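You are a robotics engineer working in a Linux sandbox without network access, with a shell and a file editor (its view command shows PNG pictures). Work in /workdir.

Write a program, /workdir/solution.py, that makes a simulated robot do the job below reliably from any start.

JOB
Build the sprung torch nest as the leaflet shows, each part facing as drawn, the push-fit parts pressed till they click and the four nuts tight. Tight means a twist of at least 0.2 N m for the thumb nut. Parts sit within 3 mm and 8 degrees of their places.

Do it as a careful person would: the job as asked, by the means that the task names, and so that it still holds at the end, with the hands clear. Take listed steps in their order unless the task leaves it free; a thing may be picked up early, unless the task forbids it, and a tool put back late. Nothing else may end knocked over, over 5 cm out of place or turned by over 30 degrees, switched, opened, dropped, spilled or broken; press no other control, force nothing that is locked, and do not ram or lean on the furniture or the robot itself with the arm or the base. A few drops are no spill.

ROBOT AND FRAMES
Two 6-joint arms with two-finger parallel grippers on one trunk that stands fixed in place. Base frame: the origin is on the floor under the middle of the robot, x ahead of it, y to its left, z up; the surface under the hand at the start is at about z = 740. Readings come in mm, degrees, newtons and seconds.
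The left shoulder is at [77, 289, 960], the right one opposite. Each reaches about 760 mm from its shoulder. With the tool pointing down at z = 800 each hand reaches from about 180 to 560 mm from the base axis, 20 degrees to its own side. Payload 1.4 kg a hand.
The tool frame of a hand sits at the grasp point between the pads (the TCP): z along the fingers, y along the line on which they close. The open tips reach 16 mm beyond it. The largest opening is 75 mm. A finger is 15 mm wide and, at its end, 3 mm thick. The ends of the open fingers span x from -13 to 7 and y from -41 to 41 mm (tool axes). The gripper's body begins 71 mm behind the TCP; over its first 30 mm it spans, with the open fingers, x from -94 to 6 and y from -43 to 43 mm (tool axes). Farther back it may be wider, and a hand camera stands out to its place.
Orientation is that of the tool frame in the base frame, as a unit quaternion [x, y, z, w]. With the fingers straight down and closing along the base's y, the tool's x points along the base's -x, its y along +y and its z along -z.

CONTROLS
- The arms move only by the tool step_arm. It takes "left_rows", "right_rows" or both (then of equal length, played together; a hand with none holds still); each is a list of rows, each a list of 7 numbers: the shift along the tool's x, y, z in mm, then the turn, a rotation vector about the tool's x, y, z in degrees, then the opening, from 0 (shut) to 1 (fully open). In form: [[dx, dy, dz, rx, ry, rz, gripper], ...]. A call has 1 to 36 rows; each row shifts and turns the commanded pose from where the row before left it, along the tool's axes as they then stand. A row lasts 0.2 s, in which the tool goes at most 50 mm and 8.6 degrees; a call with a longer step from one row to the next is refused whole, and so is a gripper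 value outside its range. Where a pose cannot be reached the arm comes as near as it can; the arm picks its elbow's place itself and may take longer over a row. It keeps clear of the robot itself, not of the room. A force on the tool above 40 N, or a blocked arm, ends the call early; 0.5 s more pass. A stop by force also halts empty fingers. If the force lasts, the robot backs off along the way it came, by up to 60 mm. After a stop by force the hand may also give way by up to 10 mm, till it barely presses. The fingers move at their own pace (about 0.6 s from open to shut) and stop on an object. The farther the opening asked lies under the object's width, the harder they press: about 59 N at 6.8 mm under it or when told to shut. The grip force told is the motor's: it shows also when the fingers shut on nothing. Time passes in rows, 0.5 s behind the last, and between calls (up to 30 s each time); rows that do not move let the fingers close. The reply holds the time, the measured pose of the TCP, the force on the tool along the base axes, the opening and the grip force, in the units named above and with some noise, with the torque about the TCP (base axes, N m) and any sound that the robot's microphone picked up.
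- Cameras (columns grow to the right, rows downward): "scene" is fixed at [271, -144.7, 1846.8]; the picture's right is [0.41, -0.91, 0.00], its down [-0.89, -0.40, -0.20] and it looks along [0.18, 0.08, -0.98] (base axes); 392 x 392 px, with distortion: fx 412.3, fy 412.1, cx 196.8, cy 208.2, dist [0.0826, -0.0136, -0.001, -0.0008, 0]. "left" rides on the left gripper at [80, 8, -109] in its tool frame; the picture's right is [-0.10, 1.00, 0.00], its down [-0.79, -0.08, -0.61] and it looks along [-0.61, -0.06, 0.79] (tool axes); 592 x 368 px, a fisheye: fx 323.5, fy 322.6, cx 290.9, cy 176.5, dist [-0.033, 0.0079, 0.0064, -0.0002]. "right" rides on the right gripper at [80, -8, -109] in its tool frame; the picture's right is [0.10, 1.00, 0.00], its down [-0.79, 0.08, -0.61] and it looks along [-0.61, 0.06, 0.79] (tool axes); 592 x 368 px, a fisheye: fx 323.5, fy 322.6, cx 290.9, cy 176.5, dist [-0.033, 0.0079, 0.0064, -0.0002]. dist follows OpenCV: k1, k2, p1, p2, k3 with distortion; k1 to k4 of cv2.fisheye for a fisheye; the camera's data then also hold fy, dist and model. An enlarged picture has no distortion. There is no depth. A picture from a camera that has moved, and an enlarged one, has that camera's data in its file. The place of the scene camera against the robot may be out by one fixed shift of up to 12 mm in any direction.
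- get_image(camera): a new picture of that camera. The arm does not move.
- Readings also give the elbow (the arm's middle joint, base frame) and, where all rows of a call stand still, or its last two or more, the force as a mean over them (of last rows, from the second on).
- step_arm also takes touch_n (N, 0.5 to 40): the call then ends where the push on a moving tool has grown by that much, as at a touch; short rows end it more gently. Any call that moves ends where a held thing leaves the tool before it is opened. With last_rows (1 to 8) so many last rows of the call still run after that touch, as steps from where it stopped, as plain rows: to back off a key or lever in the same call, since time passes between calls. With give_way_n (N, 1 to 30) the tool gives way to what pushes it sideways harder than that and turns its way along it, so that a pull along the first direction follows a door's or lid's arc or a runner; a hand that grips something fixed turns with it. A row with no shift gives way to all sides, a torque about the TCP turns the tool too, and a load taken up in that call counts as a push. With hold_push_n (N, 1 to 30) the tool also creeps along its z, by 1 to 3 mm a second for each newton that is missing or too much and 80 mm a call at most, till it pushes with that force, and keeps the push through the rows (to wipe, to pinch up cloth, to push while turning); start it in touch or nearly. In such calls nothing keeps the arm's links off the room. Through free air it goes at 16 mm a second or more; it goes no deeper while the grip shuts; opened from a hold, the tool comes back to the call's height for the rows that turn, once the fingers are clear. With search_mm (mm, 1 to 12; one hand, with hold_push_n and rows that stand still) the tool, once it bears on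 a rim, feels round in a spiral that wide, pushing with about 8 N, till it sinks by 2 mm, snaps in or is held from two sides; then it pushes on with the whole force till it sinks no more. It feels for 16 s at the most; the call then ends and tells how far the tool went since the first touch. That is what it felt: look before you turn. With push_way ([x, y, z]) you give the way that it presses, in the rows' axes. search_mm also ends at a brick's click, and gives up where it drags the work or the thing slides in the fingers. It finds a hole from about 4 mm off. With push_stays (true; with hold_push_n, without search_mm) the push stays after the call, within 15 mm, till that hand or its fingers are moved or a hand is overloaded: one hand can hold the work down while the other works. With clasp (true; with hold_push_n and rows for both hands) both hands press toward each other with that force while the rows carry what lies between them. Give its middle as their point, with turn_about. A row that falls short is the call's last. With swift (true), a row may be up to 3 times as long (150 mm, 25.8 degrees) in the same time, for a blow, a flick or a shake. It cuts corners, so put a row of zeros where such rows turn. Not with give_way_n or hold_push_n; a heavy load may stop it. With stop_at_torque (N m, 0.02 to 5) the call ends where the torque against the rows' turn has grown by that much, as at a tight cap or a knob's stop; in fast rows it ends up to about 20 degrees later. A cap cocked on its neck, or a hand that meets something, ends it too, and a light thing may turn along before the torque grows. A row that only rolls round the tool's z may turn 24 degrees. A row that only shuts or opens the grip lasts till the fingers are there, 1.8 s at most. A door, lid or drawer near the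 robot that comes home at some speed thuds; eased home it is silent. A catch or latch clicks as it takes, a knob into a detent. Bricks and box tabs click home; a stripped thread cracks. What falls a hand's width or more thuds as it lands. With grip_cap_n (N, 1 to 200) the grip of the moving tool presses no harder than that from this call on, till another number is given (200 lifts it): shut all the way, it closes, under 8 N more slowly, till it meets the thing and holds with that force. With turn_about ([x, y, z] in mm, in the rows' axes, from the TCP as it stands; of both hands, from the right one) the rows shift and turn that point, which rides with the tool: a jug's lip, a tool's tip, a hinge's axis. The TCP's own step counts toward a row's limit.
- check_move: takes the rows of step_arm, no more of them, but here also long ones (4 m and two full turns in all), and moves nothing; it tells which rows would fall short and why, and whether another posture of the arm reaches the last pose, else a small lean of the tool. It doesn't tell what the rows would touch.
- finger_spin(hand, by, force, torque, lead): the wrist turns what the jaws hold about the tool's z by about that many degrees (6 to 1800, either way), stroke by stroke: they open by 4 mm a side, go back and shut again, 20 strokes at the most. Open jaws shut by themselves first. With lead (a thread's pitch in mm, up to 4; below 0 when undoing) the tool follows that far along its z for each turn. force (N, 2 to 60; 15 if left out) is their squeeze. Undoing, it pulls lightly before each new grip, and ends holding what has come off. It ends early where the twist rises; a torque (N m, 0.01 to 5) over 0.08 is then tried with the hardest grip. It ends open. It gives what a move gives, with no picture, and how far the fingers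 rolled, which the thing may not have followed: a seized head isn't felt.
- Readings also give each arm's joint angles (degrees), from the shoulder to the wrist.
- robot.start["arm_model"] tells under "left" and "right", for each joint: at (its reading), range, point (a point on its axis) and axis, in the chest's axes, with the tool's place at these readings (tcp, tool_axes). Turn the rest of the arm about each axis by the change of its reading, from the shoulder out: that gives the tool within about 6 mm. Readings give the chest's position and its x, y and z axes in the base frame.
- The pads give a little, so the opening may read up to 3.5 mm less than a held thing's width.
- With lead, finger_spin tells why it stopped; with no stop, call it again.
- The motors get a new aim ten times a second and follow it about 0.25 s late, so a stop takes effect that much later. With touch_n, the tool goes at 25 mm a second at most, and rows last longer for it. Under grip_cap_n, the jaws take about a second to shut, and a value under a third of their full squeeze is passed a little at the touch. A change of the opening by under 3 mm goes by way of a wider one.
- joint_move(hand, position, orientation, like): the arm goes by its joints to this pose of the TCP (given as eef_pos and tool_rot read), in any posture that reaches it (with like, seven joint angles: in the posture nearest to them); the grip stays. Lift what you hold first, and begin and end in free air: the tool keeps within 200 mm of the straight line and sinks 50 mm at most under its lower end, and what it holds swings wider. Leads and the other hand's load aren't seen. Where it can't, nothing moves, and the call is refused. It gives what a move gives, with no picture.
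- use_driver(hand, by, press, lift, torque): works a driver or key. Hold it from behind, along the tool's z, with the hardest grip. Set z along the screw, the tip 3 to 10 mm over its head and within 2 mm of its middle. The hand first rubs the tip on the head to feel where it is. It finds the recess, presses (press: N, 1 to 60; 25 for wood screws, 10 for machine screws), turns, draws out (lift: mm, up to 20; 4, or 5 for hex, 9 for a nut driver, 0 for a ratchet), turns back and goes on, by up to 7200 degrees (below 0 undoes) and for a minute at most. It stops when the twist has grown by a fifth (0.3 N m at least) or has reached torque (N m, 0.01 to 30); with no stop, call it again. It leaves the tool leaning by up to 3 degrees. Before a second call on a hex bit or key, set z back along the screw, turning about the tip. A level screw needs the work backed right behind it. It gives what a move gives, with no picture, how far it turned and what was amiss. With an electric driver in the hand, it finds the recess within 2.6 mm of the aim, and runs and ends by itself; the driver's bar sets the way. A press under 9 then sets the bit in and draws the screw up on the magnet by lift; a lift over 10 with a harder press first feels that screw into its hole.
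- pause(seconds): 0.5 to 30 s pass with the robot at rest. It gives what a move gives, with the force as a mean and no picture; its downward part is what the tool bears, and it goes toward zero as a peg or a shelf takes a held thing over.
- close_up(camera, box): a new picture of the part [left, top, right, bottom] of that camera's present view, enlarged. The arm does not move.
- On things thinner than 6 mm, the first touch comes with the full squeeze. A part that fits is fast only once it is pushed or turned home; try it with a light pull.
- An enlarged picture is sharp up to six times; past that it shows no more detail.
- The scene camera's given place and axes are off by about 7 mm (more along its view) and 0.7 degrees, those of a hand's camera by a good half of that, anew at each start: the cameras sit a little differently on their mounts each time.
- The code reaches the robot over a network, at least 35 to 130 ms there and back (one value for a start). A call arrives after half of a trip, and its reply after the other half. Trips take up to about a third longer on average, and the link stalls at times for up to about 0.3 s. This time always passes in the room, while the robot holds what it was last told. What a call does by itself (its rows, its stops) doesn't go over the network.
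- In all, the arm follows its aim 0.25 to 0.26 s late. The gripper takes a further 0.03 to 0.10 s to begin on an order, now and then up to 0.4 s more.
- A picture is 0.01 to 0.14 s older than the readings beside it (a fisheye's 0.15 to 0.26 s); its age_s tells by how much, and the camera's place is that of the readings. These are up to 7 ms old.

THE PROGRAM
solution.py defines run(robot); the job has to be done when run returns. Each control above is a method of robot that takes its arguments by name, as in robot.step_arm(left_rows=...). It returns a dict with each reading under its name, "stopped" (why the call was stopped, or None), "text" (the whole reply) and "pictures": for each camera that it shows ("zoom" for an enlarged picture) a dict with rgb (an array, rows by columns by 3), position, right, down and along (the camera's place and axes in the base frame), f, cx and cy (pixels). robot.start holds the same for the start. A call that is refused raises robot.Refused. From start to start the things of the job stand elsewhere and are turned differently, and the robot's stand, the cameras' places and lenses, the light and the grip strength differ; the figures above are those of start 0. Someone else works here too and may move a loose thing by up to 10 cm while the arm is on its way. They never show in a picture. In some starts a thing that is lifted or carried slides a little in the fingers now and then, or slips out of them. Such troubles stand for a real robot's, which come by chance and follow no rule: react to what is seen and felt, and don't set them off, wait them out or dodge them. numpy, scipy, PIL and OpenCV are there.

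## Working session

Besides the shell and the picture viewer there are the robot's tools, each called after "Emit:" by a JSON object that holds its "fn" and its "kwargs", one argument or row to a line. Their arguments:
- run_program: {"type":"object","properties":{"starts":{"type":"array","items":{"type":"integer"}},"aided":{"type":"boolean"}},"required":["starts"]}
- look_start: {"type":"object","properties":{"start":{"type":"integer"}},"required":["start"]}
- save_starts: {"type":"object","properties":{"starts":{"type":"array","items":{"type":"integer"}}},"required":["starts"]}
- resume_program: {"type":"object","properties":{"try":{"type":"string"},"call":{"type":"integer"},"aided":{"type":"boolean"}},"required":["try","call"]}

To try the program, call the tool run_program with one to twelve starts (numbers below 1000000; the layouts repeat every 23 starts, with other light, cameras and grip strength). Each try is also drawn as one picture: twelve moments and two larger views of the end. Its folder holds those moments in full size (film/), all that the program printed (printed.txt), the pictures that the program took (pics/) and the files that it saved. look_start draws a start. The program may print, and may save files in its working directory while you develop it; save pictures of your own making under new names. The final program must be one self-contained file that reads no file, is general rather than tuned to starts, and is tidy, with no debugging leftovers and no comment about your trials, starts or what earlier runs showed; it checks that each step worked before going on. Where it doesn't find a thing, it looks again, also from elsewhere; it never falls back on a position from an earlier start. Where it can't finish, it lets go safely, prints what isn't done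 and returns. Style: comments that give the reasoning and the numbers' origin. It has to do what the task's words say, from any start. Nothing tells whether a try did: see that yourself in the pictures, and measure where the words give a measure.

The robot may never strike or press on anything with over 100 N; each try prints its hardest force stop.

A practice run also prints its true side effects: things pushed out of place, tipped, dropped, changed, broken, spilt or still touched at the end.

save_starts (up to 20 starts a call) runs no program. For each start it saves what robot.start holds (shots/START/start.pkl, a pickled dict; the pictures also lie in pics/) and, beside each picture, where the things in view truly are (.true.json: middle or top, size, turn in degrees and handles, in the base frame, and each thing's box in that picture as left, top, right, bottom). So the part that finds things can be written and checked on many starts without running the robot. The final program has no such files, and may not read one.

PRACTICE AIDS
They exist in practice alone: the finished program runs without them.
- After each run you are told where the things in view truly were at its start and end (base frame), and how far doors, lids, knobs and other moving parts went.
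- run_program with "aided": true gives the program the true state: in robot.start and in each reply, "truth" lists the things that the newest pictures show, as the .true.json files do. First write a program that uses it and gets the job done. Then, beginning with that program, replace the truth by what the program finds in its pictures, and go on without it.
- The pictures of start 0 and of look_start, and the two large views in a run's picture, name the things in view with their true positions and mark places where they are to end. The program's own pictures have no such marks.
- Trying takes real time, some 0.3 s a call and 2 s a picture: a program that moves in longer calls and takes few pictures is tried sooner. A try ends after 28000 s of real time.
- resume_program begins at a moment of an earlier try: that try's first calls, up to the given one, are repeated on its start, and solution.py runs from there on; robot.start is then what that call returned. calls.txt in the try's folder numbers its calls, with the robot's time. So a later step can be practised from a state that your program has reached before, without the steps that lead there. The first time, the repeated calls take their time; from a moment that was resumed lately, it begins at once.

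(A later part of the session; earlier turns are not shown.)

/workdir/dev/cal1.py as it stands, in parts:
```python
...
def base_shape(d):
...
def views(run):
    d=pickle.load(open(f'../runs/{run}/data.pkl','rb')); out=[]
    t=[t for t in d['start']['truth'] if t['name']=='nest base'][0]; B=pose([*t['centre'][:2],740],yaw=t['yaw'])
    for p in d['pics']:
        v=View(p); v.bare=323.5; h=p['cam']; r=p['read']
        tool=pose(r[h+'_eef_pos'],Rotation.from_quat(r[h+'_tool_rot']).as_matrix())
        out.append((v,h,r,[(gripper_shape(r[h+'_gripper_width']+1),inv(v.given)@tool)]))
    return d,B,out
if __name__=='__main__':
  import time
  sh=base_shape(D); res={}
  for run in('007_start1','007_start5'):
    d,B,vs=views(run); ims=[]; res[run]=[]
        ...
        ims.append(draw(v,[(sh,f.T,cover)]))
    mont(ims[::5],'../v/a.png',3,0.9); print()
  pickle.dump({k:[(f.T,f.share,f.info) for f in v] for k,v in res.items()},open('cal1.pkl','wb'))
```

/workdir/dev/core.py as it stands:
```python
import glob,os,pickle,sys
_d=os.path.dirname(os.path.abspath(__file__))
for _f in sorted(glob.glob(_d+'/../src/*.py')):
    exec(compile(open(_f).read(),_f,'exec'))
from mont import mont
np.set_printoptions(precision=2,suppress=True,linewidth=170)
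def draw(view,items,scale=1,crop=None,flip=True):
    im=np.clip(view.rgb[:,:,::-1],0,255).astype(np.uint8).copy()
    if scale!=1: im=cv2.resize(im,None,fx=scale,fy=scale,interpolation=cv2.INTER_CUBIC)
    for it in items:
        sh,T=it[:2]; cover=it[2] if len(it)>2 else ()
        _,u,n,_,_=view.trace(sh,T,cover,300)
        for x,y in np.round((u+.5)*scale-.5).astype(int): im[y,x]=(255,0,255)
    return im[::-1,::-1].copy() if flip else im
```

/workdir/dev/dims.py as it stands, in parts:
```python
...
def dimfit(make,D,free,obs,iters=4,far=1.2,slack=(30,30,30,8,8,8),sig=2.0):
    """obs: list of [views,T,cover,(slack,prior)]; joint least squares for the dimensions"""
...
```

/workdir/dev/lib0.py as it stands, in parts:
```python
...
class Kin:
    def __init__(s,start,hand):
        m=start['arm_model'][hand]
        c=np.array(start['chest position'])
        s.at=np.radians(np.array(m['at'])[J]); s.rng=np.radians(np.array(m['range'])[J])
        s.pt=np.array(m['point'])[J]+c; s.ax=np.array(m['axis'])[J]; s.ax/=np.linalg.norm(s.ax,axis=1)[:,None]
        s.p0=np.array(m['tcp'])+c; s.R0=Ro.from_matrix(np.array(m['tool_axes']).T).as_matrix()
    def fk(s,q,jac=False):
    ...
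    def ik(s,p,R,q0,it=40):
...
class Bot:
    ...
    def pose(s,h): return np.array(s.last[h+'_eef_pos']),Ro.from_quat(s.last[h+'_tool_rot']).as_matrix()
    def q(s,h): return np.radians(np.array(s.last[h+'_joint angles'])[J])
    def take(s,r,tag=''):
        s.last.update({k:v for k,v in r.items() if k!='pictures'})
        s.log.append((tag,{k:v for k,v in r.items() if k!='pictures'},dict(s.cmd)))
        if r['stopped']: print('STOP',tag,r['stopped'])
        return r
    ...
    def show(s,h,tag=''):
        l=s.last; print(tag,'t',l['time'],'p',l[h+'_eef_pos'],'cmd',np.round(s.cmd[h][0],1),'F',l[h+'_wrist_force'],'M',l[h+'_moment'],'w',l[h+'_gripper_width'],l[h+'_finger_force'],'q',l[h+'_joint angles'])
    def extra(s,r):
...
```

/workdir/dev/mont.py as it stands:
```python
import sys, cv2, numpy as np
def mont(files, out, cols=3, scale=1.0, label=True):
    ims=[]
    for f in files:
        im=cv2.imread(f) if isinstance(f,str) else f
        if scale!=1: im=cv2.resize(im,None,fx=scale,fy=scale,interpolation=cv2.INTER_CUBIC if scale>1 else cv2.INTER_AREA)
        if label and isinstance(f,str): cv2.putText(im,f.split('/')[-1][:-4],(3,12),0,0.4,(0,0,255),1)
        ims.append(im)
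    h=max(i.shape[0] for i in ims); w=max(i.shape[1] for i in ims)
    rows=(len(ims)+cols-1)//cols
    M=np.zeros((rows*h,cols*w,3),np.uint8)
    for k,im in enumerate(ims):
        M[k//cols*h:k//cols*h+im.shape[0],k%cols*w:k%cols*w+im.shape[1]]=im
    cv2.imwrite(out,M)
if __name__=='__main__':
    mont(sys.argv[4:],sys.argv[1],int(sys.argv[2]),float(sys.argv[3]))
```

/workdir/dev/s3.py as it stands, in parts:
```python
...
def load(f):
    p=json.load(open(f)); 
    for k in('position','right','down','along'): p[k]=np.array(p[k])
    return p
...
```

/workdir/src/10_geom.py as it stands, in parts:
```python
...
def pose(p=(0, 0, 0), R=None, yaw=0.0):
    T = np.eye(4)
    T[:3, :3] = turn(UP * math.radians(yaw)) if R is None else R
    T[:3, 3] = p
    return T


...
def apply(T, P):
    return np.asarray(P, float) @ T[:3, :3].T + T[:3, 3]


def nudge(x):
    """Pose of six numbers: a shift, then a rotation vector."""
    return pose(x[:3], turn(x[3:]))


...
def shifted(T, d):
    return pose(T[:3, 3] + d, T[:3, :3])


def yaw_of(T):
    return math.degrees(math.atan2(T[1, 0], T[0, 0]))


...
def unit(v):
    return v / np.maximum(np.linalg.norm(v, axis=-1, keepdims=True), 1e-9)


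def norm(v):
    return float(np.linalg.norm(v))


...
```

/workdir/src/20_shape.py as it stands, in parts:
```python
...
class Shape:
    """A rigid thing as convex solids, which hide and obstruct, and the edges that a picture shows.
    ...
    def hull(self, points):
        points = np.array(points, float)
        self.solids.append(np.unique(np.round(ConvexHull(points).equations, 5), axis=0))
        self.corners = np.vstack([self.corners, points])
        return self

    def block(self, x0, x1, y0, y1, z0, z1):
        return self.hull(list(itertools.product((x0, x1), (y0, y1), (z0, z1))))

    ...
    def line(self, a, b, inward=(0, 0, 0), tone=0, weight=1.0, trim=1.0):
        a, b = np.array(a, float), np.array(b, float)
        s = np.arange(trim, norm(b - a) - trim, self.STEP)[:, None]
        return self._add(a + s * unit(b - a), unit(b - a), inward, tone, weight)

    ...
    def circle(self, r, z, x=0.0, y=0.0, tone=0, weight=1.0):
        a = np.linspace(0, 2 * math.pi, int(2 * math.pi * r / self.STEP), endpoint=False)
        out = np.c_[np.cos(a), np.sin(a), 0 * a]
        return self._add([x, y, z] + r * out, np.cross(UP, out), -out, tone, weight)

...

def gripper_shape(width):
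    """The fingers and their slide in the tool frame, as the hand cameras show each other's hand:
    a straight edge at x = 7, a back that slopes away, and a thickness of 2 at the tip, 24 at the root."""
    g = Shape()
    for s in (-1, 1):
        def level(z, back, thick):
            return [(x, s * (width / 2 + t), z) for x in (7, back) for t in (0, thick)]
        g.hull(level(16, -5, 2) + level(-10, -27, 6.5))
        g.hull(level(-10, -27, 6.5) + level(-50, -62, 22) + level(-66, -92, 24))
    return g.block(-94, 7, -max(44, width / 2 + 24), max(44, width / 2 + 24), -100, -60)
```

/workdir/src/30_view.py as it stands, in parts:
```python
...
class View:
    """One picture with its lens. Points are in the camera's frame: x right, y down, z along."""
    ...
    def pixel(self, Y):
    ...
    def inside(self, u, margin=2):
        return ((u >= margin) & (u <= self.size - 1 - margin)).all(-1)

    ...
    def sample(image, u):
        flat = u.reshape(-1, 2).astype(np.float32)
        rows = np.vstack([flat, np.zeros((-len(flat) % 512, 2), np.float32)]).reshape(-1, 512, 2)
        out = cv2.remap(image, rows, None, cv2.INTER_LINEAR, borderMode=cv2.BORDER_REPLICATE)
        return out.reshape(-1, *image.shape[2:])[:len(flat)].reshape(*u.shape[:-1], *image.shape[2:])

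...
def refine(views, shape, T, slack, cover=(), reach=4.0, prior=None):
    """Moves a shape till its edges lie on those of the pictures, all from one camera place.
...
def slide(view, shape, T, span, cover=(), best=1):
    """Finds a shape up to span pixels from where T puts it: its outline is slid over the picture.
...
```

```bash
cd /workdir/dev; cat > s4.py <<'E'
from core import *
from lib0 import Kin,J
ims=[]
for s in range(12):
    d=pickle.load(open(f'../shots/{s}/start.pkl','rb')); v=View(d['pictures']['scene'])
    X,Y=np.meshgrid(np.arange(950,150,-2.75),np.arange(500,-600,-2.75),indexing='ij')
    u=v.pixel(apply(inv(v.given),np.stack([X,Y,0*X+740],-1)))
    im=(v.sample(v.rgb,u)*v.inside(u,0)[...,None]).astype(np.uint8)[:,:,::-1].copy()
    for x in range(200,950,100):
        for y in range(-500,501,100): cv2.circle(im,(int((500-y)/2.75),int((950-x)/2.75)),2 if (x,y)==(500,0) else 1,(0,0,255),-1)
    for y in(300,-300): cv2.circle(im,(int((500-y)/2.75),int((950-60)/2.75)),int(680/2.75),(255,0,0),1)
    cv2.putText(im,str(s),(5,20),0,.7,(0,0,255),2); ims.append(im)
mont(ims,'../v/a.png',4,1)
A=[];Bq=[]
for run in('007_start1','007_start5','006_start1','008_start1'):
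    d=pickle.load(open(f'../runs/{run}/data.pkl','rb')); a=[];b=[]
    for h in('right',):
        K=Kin(d['start'],h)
        for tag,r,cmd in d['log']:
            if r['stopped']: break
            q=np.radians(np.array(r[h+'_joint angles'])[J]); p,R,Jc,P=K.fk(q,True); qc,e=K.ik(*cmd[h],q)
            if e>0.1: continue
            a.append(qc-q); b.append(Jc[:3].T@r[h+'_wrist_force']/1000+Jc[3:].T@r[h+'_moment'])
    a=np.array(a);b=np.array(b); print(run,len(a),'K',np.array([np.polyfit(a[:,j],b[:,j],1) for j in range(6)]).T.round(2).tolist(),'mean|dq|',np.degrees(np.abs(a).mean(0)))
E
python3 s4.py
```

```text
007_start1 40 K [[-39.64, 26.49, -104.73, 33.83, 5.13, -14.33], [-0.0, 0.23, 0.37, -0.02, 0.04, -0.0]] mean|dq| [0.23 0.71 0.61 0.34 0.32 0.3 ]
007_start5 40 K [[-0.51, -0.47, 0.43, -0.53, 0.23, -0.05], [-0.01, 0.23, 0.48, 0.36, 0.01, 0.03]] mean|dq| [ 6.29 20.06 19.59  5.79  8.45 28.32]
006_start1 8 K [[-70.29, 90.54, -133.23, -23.38, -9.95, -7.52], [-0.03, -1.82, -0.21, -0.31, 0.09, -0.03]] mean|dq| [0.47 0.42 0.87 1.81 0.49 0.44]
008_start1 41 K [[3.67, -1.19, 0.21, 0.13, -5.59, -1.31], [0.12, 0.31, 0.21, -0.03, -0.05, -0.04]] mean|dq| [0.82 5.69 9.24 4.72 0.55 1.15]
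```

View /workdir/v/a.png

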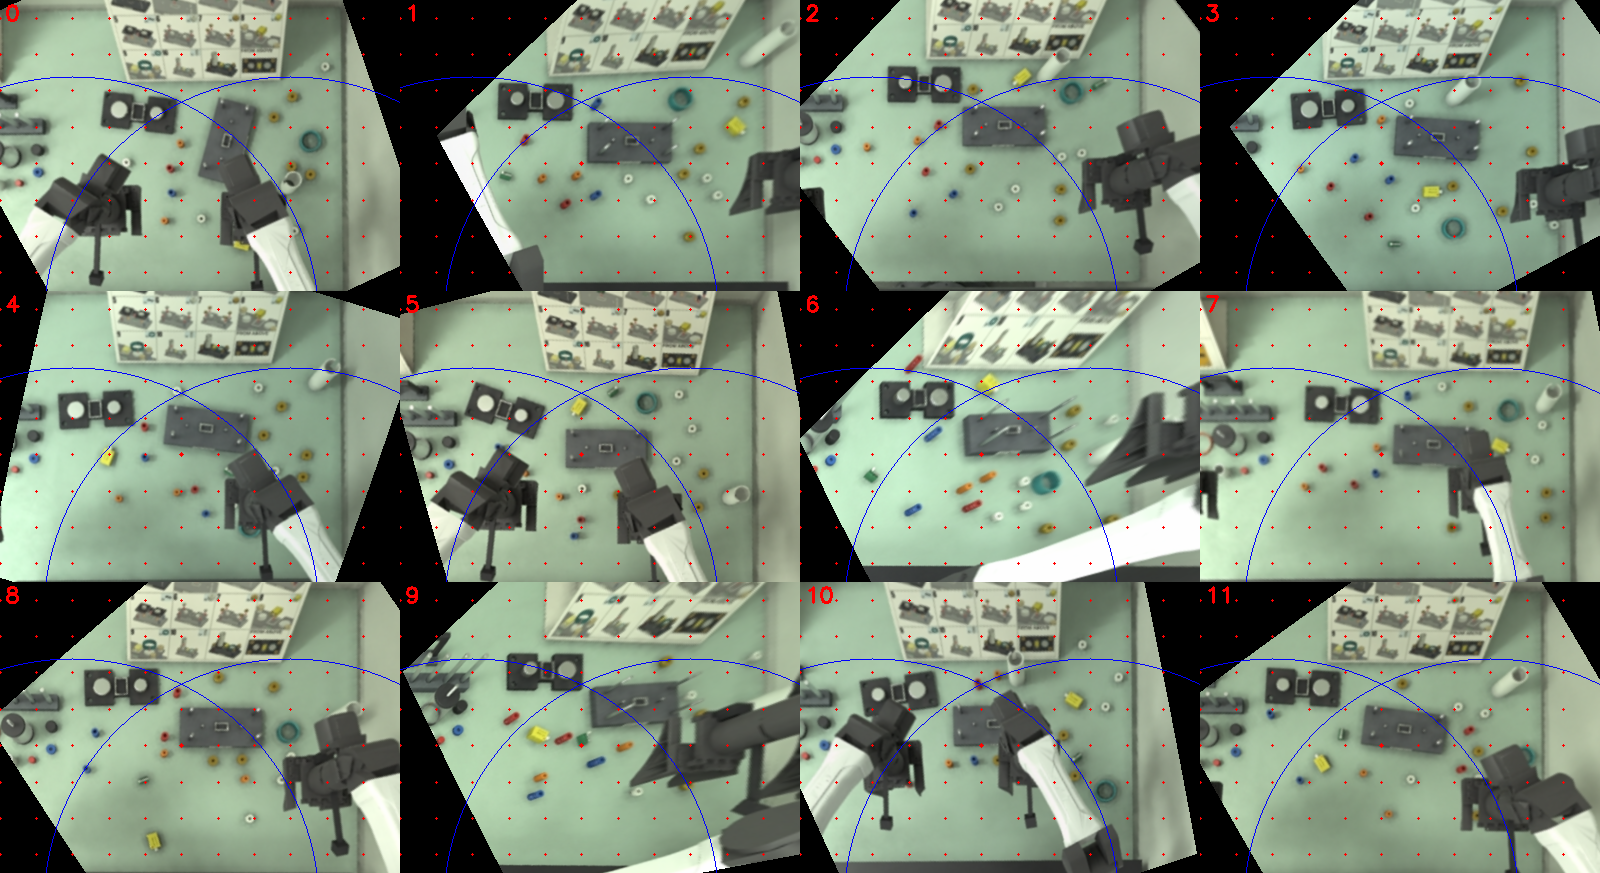

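```bash
cd /workdir/dev; cat > s5.py <<'E'
from core import *
for run in('007_start5','008_start1','007_start1'):
    d=pickle.load(open(f'../runs/{run}/data.pkl','rb')); n=0
    for i,(tag,r,cmd) in enumerate(d['log']):
        ex=[l for l in r['text'].split('\n') if not l.startswith(('left_','right_','chest','time','right joints','left joints'))]
        e=[np.round(cmd[h][0]-r[h+'_eef_pos']) for h in('right','left')]
        if (ex or np.abs(e).max()>14) and n<5: print(run,i,e,ex,r['right_joint angles']); n+=1
E
python3 s5.py
```

```text
007_start5 18 [array([-2., 25., 15.]), array([-0., -0.,  0.])] ['right hand out of reach, approached as far as the arm can: row 2 (row 2: the arm would meet the other arm; short by 11.0 mm and 4.0 degrees)'] [38.9, 44.2, 0.0, 64.8, 67.3, 91.4, 24.7]
007_start5 19 [array([50., 76., -2.]), array([-0., -0.,  0.])] ['right hand out of reach, approached as far as the arm can: row 1 (row 1: the arm would meet the other arm; short by 15.0 mm and 8.0 degrees)'] [38.9, 44.5, 0.0, 64.2, 67.8, 91.3, 24.7]
007_start5 20 [array([-4., 49., 25.]), array([-0., -0.,  0.])] [] [26.5, 61.1, 0.0, 42.7, 82.6, 96.5, 28.7]
007_start5 21 [array([-43.,  72.,   9.]), array([-0., -0.,  0.])] [] [21.7, 38.7, 0.0, 73.6, 65.0, 96.7, 16.1]
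007_start5 22 [array([-22.,  96., -10.]), array([-0., -0.,  0.])] [] [24.8, 31.3, 0.0, 84.9, 62.4, 92.5, 13.7]
008_start1 1 [array([17., -2., -5.]), array([-0.,  0.,  0.])] ['right hand out of reach, approached as far as the arm can: row 5 (row 5: joint 4 at its end (1 is at the shoulder); short by 17.0 mm and 2.0 degrees)'] [7.2, 54.3, 0.0, 50.5, 87.9, 89.5, 2.0]
008_start1 4 [array([18.,  0.,  6.]), array([-0.,  0.,  0.])] [] [7.7, 6.2, 0.0, 126.8, 13.9, 91.3, 2.0]
008_start1 5 [array([20., -3., -1.]), array([-0.,  0.,  0.])] [] [-1.8, 49.4, 0.0, 60.3, 83.4, 89.4, 1.5]
008_start1 7 [array([15., -0.,  4.]), array([-0.,  0.,  0.])] [] [-1.4, 16.6, 0.0, 136.5, -5.8, 90.9, 1.8]
008_start1 8 [array([19., -0.,  7.]), array([-0.,  0.,  0.])] [] [-1.4, 3.2, 0.0, 130.4, 13.2, 90.9, 1.8]
```

```bash
cd /workdir/dev; cat > fing.py <<'E'
from core import *
from dims import dimfit
W=[75.]
def finger_edges(d,w):
    g=Shape()
    for s in(-1,1):
        def P(x,t,z): return (x,s*(w/2+t),z)
        a,b,c=P(7,d['t0'],15.03),P(7,d['t1'],d['z1']),P(7,d['t2'],-48.07)
        g.line(a,b,(0,-s,0),-1).line(b,c,(0,-s,0),-1)
        g.line(P(d['b0'],d['i0'],15.03),P(d['b1'],d['i1'],-35.07),(1,0,0),-1)
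        g.line(P(7,d['i0']+.5,d['ze']),P(d['b0']+1,d['i0'],d['ze']),(0,0,-1),-1,3,trim=.5)
        g.line(P(7,d['c0'],-5.03),P(7,d['c1'],-55.07),weight=.3)
    return g
D=dict(t0=2.21,t1=6.53,z1=-10.1,t2=21.1,b0=-5.13,b1=-46.2,i0=0.01,i1=0.01,ze=16.01,c0=1.01,c1=4.01)
obs=[];meta=[]
def add(p,r,h):
    v=View(p); v.bare=323.5
    tool=pose(r[h+'_eef_pos'],Rotation.from_quat(r[h+'_tool_rot']).as_matrix()); T0=inv(v.given)@tool
    sh=finger_edges(D,r[h+'_gripper_width'])
    f=max([refine([v],sh,T,[4,4,4,.4,.4,.4],(),8,T0) for T in slide(v,sh,T0,18,(),3)],key=lambda f:f.share)
    obs.append([[v],f.T,(),[4,4,4,.4,.4,.4],T0]); meta.append((h,r[h+'_gripper_width']))
for s in range(12):
    d=pickle.load(open(f'../shots/{s}/start.pkl','rb'))
    for h in('left','right'): add(d['pictures'][h],d,h)
D2=dimfit(lambda d:finger_edges(d,75.),D,[k for k in D if k not in('i0','ze')],obs,6,1.5)
sh=finger_edges(D2,75.); E=[]
for o in obs:
    f=refine(o[0],sh,o[1],o[3],(),3,o[4]); e=six(inv(o[4])@f.T); E.append(np.r_[e[:3],np.degrees(e[3:]),f.share]); o[1]=f.T
E=np.array(E); print(E[:8]); print(E.mean(0),E.std(0)); print(np.sqrt(np.diag(np.linalg.inv(f.info+np.diag(1/np.r_[4,4,4,.007,.007,.007]**2)))))
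mont([draw(o[0][0],[(sh,o[1])],3)[240:800,200:1560] for o in obs[2:4]],'../v/a.png',1,1)
E
python3 fing.py
```

```text
share 0.87 t0=2.53(0.14) t1=7.29(0.11) z1=-12.07(0.26) t2=22.19(0.22) b0=-6.98(0.18) b1=-48.60(0.49) i1=1.87(0.14) c0=1.21(0.11) c1=4.17(0.12)
[[-4.88 -0.07  2.1   0.04  0.13 -0.02  0.86]
 [-5.06  2.97  1.1  -0.3  -0.19  0.34  0.91]
 [ 0.1  -5.61 -0.75  0.22 -0.01  0.27  0.89]
 [ 3.62  0.78  1.09  0.59  0.52 -0.37  0.86]
 [ 5.11  0.94 -0.55  0.02 -0.32  0.17  0.9 ]
 [-0.42 -2.29  3.92 -0.02  0.13  0.4   0.89]
 [ 9.56 -3.04 -8.72 -0.21 -0.29  0.27  0.9 ]
 [-0.84 -0.82 -6.47  0.31 -0.23  0.07  0.93]]
[-0.53 -0.63 -0.58  0.09 -0.11  0.12  0.86] [4.35 3.03 4.22 0.21 0.24 0.19 0.09]
[0.1  0.07 0.16 0.   0.   0.  ]
```

View /workdir/v/a.png

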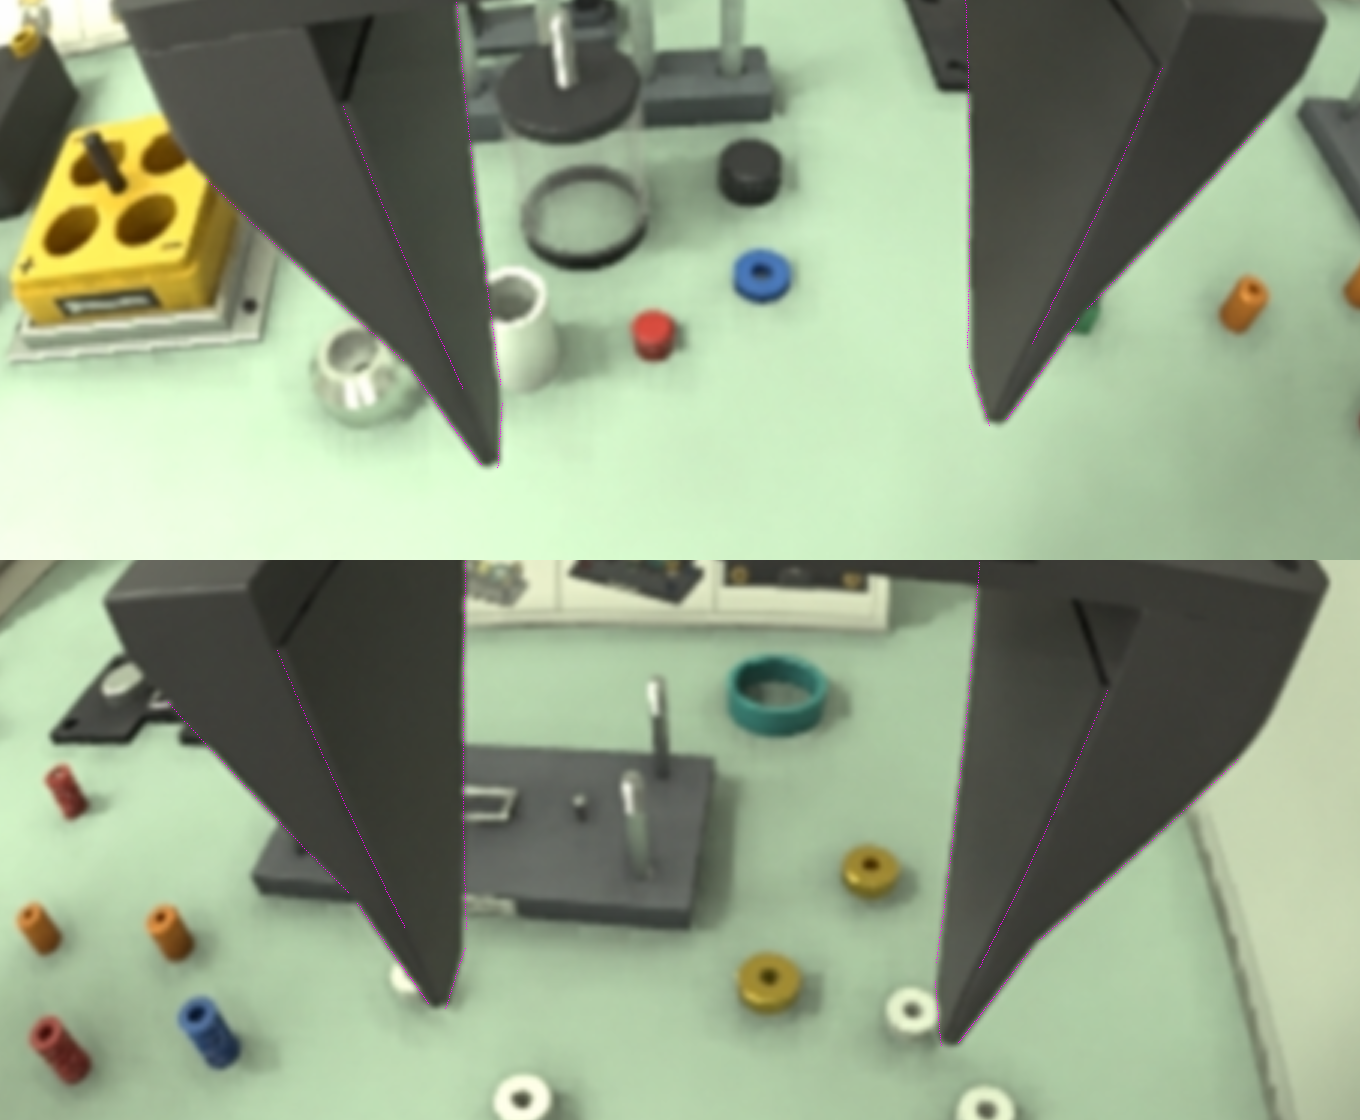

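```bash
cd /workdir; python3 - <<'E'
s=open('src/20_shape.py').read()
i=s.index('def gripper_shape')
s=s[:i]+'''def gripper_shape(width):
    """The hand in the tool frame, as the hand cameras show it. A finger has a straight edge at
    x = 7 and a sloping back, and thickens from 2.5 mm at its tip to 24 mm at its root."""
    g = Shape()
    for s in (-1, 1):
        def at(x, thick, z):
            return x, s * (width / 2 + thick), z

        def level(z, back, thick):
            return [at(x, t, z) for x in (7, back) for t in (0, thick)]
        g.hull(level(16, -6.5, 2.5) + level(-12, -29.5, 7.3))
        g.hull(level(-12, -29.5, 7.3) + level(-48, -60, 22.2) + level(-64, -92, 24))
        g.line(at(7, 2.5, 15), at(7, 7.3, -12), (0, -s, 0), -1).line(at(7, 7.3, -12), at(7, 22.2, -48), (0, -s, 0), -1)
        g.line(at(-7, 0, 15), at(-48.6, 1.9, -35), (1, 0, 0), -1)
        g.line(at(7, 0.5, 16), at(-6, 0, 16), (0, 0, -1), -1, 3, trim=0.5)
        g.line(at(7, 1.2, -5), at(7, 4.2, -55), weight=0.3)
    half = max(46, width / 2 + 24)
    return g.block(-94, 7, -half, half, -100, -58)
'''
open('src/20_shape.py','w').write(s)
E
cat > src/40_kin.py <<'E'
# ---------------------------------------------------------------- arm geometry

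def spin(axis, a):
    """Rotation matrices about one coordinate axis for an array of angles."""
    i, j = (axis + 1) % 3, (axis + 2) % 3
    R = np.zeros(np.shape(a) + (3, 3))
    R[..., axis, axis] = 1
    R[..., i, i] = R[..., j, j] = np.cos(a)
    R[..., j, i] = np.sin(a)
    R[..., i, j] = -R[..., j, i]
    return R


class Links:
    """An arm in closed form, with its lengths taken from the robot's own arm model. The joints are
    swivel, shoulder, elbow (0 when straight), wrist pitch, wrist yaw and roll, in radians."""
    # The stated ranges less 3 degrees for friction; the elbow keeps clear of its straight pose.
    LOW = np.radians([-100, -80, 8, -85, -85, -115])
    HIGH = np.radians([100, 110, 157, 85, 85, 115])

    def __init__(self, model, chest):
        P = np.array(model["point"])[[0, 1, 3, 4, 5, 6]] + chest
        A = unit(np.array(model["axis"])[[0, 1, 3, 4, 5, 6]])
        self.foot = np.r_[P[0, :2], P[1, 2]]
        wrist = P[5] + A[5] * ((P[4] - P[5]) @ A[5])        # where the last two axes cross

        def across(v):
            return norm(v - A[1] * (v @ A[1]))
        self.lengths = np.array([across(P[1] - self.foot), across(P[2] - P[1]), across(P[3] - P[2]), across(wrist - P[3])])
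        self.tcp = np.array(model["tool_axes"]) @ (np.array(model["tcp"]) + chest - wrist)

    def chain(self, q):
        """The tool's pose and its Jacobian (mm and radians a radian, base axes)."""
        swivel = spin(2, q[0])
        slopes = np.r_[math.pi / 2, np.cumsum(q[1:4])]
        P = self.foot + np.cumsum(self.lengths[:, None] * np.c_[np.sin(slopes), np.zeros(4), np.cos(slopes)], 0) @ swivel.T
        pitched = swivel @ spin(1, slopes[3])
        R = pitched @ spin(0, q[4]) @ spin(2, q[5])
        p = P[3] + R @ self.tcp
        axes = np.array([UP, *[swivel[:, 1]] * 3, pitched[:, 0], R[:, 2]])
        return pose(p, R), np.vstack([np.cross(axes, p - np.array([self.foot, *P, P[3]])).T, axes.T])

    def solve(self, T):
        """Joints for an array of poses; out of reach, the elbow comes out negative."""
        W = T[..., :3, 3] - T[..., :3, :3] @ self.tcp - self.foot
        swivel = np.arctan2(W[..., 1], W[..., 0])
        Q = spin(2, -swivel) @ T[..., :3, :3]
        slope = np.arctan2(Q[..., 0, 2], Q[..., 2, 2]) % (2 * math.pi)
        l0, l1, l2, l3 = self.lengths
        r, z = np.hypot(W[..., 0], W[..., 1]) - l0 - l3 * np.sin(slope), W[..., 2] - l3 * np.cos(slope)
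        bend = (r * r + z * z - l1 * l1 - l2 * l2) / (2 * l1 * l2)
        elbow = np.arccos(np.clip(bend, -1, 1))
        shoulder = np.arctan2(r, z) - np.arctan2(l2 * np.sin(elbow), l1 + l2 * np.cos(elbow))
        return np.stack([swivel, shoulder, np.where(bend > 1, 1 - bend, elbow), slope - shoulder - elbow,
                         -np.arcsin(np.clip(Q[..., 1, 2], -1, 1)), np.arctan2(Q[..., 1, 0], Q[..., 1, 1])], -1)

    @classmethod
    def room(cls, q):
        """Degrees left to the nearest joint limit."""
        return np.degrees(np.minimum(q - cls.LOW, cls.HIGH - q).min(-1))


class Belief:
    """A Kalman filter for where the hands truly are. Each arm has 24 unknowns: joint offsets, sag
    of the three pitch joints, a shift of the whole arm, the camera's seat, and a remainder that
    holds only near the present posture. The last three unknowns are the nest base's place."""
    OFFSET, SAG, SHIFT, SEAT, REST = slice(0, 6), slice(6, 9), slice(9, 12), slice(12, 18), slice(18, 24)
    SPREAD = np.r_[np.radians([0.5, 0.7, 0.7, 3, 2, 2, 0.5, 0.5, 0.5]), [12] * 3,
                   [5] * 3, np.radians([0.3] * 3), [0.8] * 3, np.radians([0.12] * 3)]
    LOOSE = np.array([60.0, 60.0, 0.3])        # how little is known of a base that is newly found

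    def __init__(self):
        self.x = np.zeros(51)
        self.P = np.diag(np.r_[self.SPREAD, self.SPREAD, self.LOOSE] ** 2)

    def base(self, x=None):
        x = self.x if x is None else x
        return pose((x[48], x[49], TABLE), yaw=math.degrees(x[50]))

    def put_base(self, B, spread):
        self.x[48:] = B[0, 3], B[1, 3], math.radians(yaw_of(B))
        self.P[48:], self.P[:, 48:] = 0, 0
        self.P[48:, 48:] = np.diag(np.square(spread))

    def fade(self, arm, angle):
        """The remainder is forgotten as the joints travel; 0.6 rad is about a hand's width of travel."""
        i = np.arange(18, 24) + arm.first
        keep = math.exp(-angle / 0.6)
        self.x[i] *= keep
        self.P[i] *= keep
        self.P[:, i] *= keep
        self.P[i, i] += (1 - keep ** 2) * self.SPREAD[self.REST] ** 2

    def learn(self, predict, fit, gate=40.0):
        """Takes in a fit whose pose predict(x) should give. False if it is too unlikely."""
        x = self.x.copy()
        noise = np.linalg.inv(fit.info + np.eye(6) * 1e-4) + np.diag([0.1] * 3 + [5e-4] * 3) ** 2
        for _ in range(3):
            r = six(inv(fit.T) @ predict(x))
            H = np.stack([(six(inv(fit.T) @ predict(x + 1e-5 * e)) - r) / 1e-5 for e in np.eye(51)], 1)
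            miss = -r - H @ (self.x - x)
            S = H @ self.P @ H.T + noise
            K = np.linalg.solve(S, H @ self.P).T
            x = self.x + K @ miss
            if np.abs(r[:3]).max() < 3:
                break
        self.surprise = float(miss @ np.linalg.solve(S, miss))
        if self.surprise > gate:
            return False
        self.x, self.P = x, self.P - K @ S @ K.T
        return True


class Limb:
    """An arm's geometry with the errors that the belief holds for it."""

    def __init__(self, side, start, belief):
        self.side, self.belief, self.first = side, belief, 0 if side == "left" else 24
        self.links = Links(start["arm_model"][side], np.array(start["chest position"]))
        self.seat = inv(self.read_pose(start)) @ View(start["pictures"][side]).given
        self.q = self.links.solve(self.read_pose(start))

    def read_pose(self, reply):
        return pose(reply[self.side + "_eef_pos"], Rotation.from_quat(reply[self.side + "_tool_rot"]).as_matrix())

    def errors(self, x=None):
        return (self.belief.x if x is None else x)[self.first:self.first + 24]

    @staticmethod
    def slant(q, e):
        """Joint errors at q: the offsets, and sag by how level the link behind each joint lies."""
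        d = np.broadcast_to(e[Belief.OFFSET], q.shape).copy()
        d[..., 1:4] += e[Belief.SAG] * np.sin(np.cumsum(q[..., 1:4], -1))
        return d

    def tool(self, q=None, x=None):
        """The tool's true pose at these joint readings."""
        q, e = self.q if q is None else q, self.errors(x)
        return shifted(self.links.chain(q + self.slant(q, e))[0], e[Belief.SHIFT]) @ nudge(e[Belief.REST])

    def mount(self, x=None):
        return self.seat @ nudge(self.errors(x)[Belief.SEAT])

    def camera(self, x=None):
        return self.tool(x=x) @ self.mount(x)

    def joints(self, T):
        """The joint readings that put the tool truly at T (an array of poses)."""
        e = self.errors()
        T = T @ inv(nudge(e[Belief.REST]))
        T[..., :3, 3] -= e[Belief.SHIFT]
        q = self.links.solve(T)
        return q - self.slant(q - self.slant(q, e), e)
E
cat > dev/cal4.py <<'E'
from cal1 import *
from dims import dimfit
D.update(px=86.03,kx=17.53,ky=10.53,kh=19.53,qh=24.53,H=12.03,z0=0.03,ph=78.03)
def calib(run,verbose=False):
    d=pickle.load(open(f'../runs/{run}/data.pkl','rb')); st=d['start']; bel=Belief(); arms={h:Limb(h,st,bel) for h in('left','right')}
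    t=[t for t in st['truth'] if t['name']=='nest base'][0]; bel.put_base(pose([*t['centre'][:2],740],yaw=t['yaw']),[.4,.4,.005])
    sh=base_shape(D)
    for h,a in arms.items():
        v=View(st['pictures'][h]); v.bare=323.5; g=gripper_shape(st[h+'_gripper_width']); T0=inv(a.mount())
        f=max([refine([v],g,T,[5,5,5,.3,.3,.3],(),8,T0) for T in slide(v,g,T0,35,(),4)],key=lambda f:f.share)
        bel.learn(lambda x:inv(a.mount(x)),f)
    E=[]
    for p in d['pics']:
        a=arms[p['cam']]; r=p['read']; q=a.links.solve(a.read_pose(r)); bel.fade(a,norm(q-a.q)); a.q=q
        v=View(p); v.bare=323.5; cover=[(gripper_shape(r[a.side+'_gripper_width']),inv(a.mount()))]
        T0=inv(a.camera())@bel.base()
        f=max([refine([v],sh,T,[30,30,30,8,8,8],cover,10) for T in slide(v,sh,T0,45,cover,2)],key=lambda f:f.share)
        e=six(inv(T0)@f.T); ok=bel.learn(lambda x:inv(a.camera(x))@bel.base(x),f)
        E.append(np.r_[e[:3],np.degrees(e[3:]),bel.surprise])
    E=np.array(E); print(run,'surprise',E[:,6].round(0)); print(' late err rms',np.sqrt((E[8:26]**2).mean(0)))
    for a in arms.values(): e=a.errors(); print(' ',np.degrees(e[:9]).round(1),e[9:15].round(1))
    return bel,arms,st
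if __name__=='__main__':
    calib('007_start5'); bel,arms,st=calib('007_start1'); pickle.dump((bel.x,bel.P),open('bel1.pkl','wb'))
    a=arms['right']; print(a.links.lengths,a.links.tcp,a.links.foot,np.degrees(a.q), six(inv(a.links.chain(a.q)[0])@a.links.chain(a.links.solve(a.links.chain(a.q)[0]))[0]),np.degrees(a.joints(a.tool())-a.q))
E
cd dev; time python3 cal4.py
```

```text
007_start5 surprise [  3.   5.   5.   6.   4.  14.   9.  17.  15.  10.   4.   7.   8.   7.  20.   4.  15.   5.   7.  22.   8.   3.  26. 673.  20.   3.   1.  18.  14.   8.   5.  13.  17.
   2.   7.   5.   6.  21.]
 late err rms [  4.45   4.     2.09   0.68   0.55   0.22 159.04]
  [ 0.7 -0.3  0.5  0.3  0.6  2.5  0.1  0.3  0.2] [ 0.7 -5.3 -4.5  0.4 -0.  -3.8]
  [ 0.1 -1.2  0.1  4.1  1.2  0.4  0.5 -0.1  1.1] [ 15.6   1.4 -14.1  -0.8   1.2  -5.3]
007_start1 surprise [ 2.  2.  7.  5.  5.  4.  9.  3.  2.  4.  8.  4.  7.  5.  1. 10.  6.  2.  5. 14.  6.  2. 17. 10.  4.  1.  2.  4. 10.  2. 22.  2.  9.  7. 17.  4. 11.  5.]
 late err rms [1.3  0.65 0.92 0.27 0.28 0.15 7.33]
  [ 0.2 -0.3  0.3  3.  -0.8  0.5  0.2 -0.   0.2] [11.3 -3.9 -8.2  5.  -1.1  0.4]
  [-0.2 -0.9  0.2 -2.4 -0.  -0.9  0.4  0.1  0.5] [-9.6  1.5 -5.7 -1.4  1.3  1.7]
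[ 19.97 263.95 252.23  73.99] [ 43.93  -0.01 166.28] [  60.1 -299.9  959.9] [ -5.05  33.    62.38  84.11 -41.67 -90.  ] [ 0.  0.  0. -0.  0. -0.] [-0. -0.  0. -0.  0.  0.]
real	0m23.041s
user	0m21.488s
sys	0m1.712s
```

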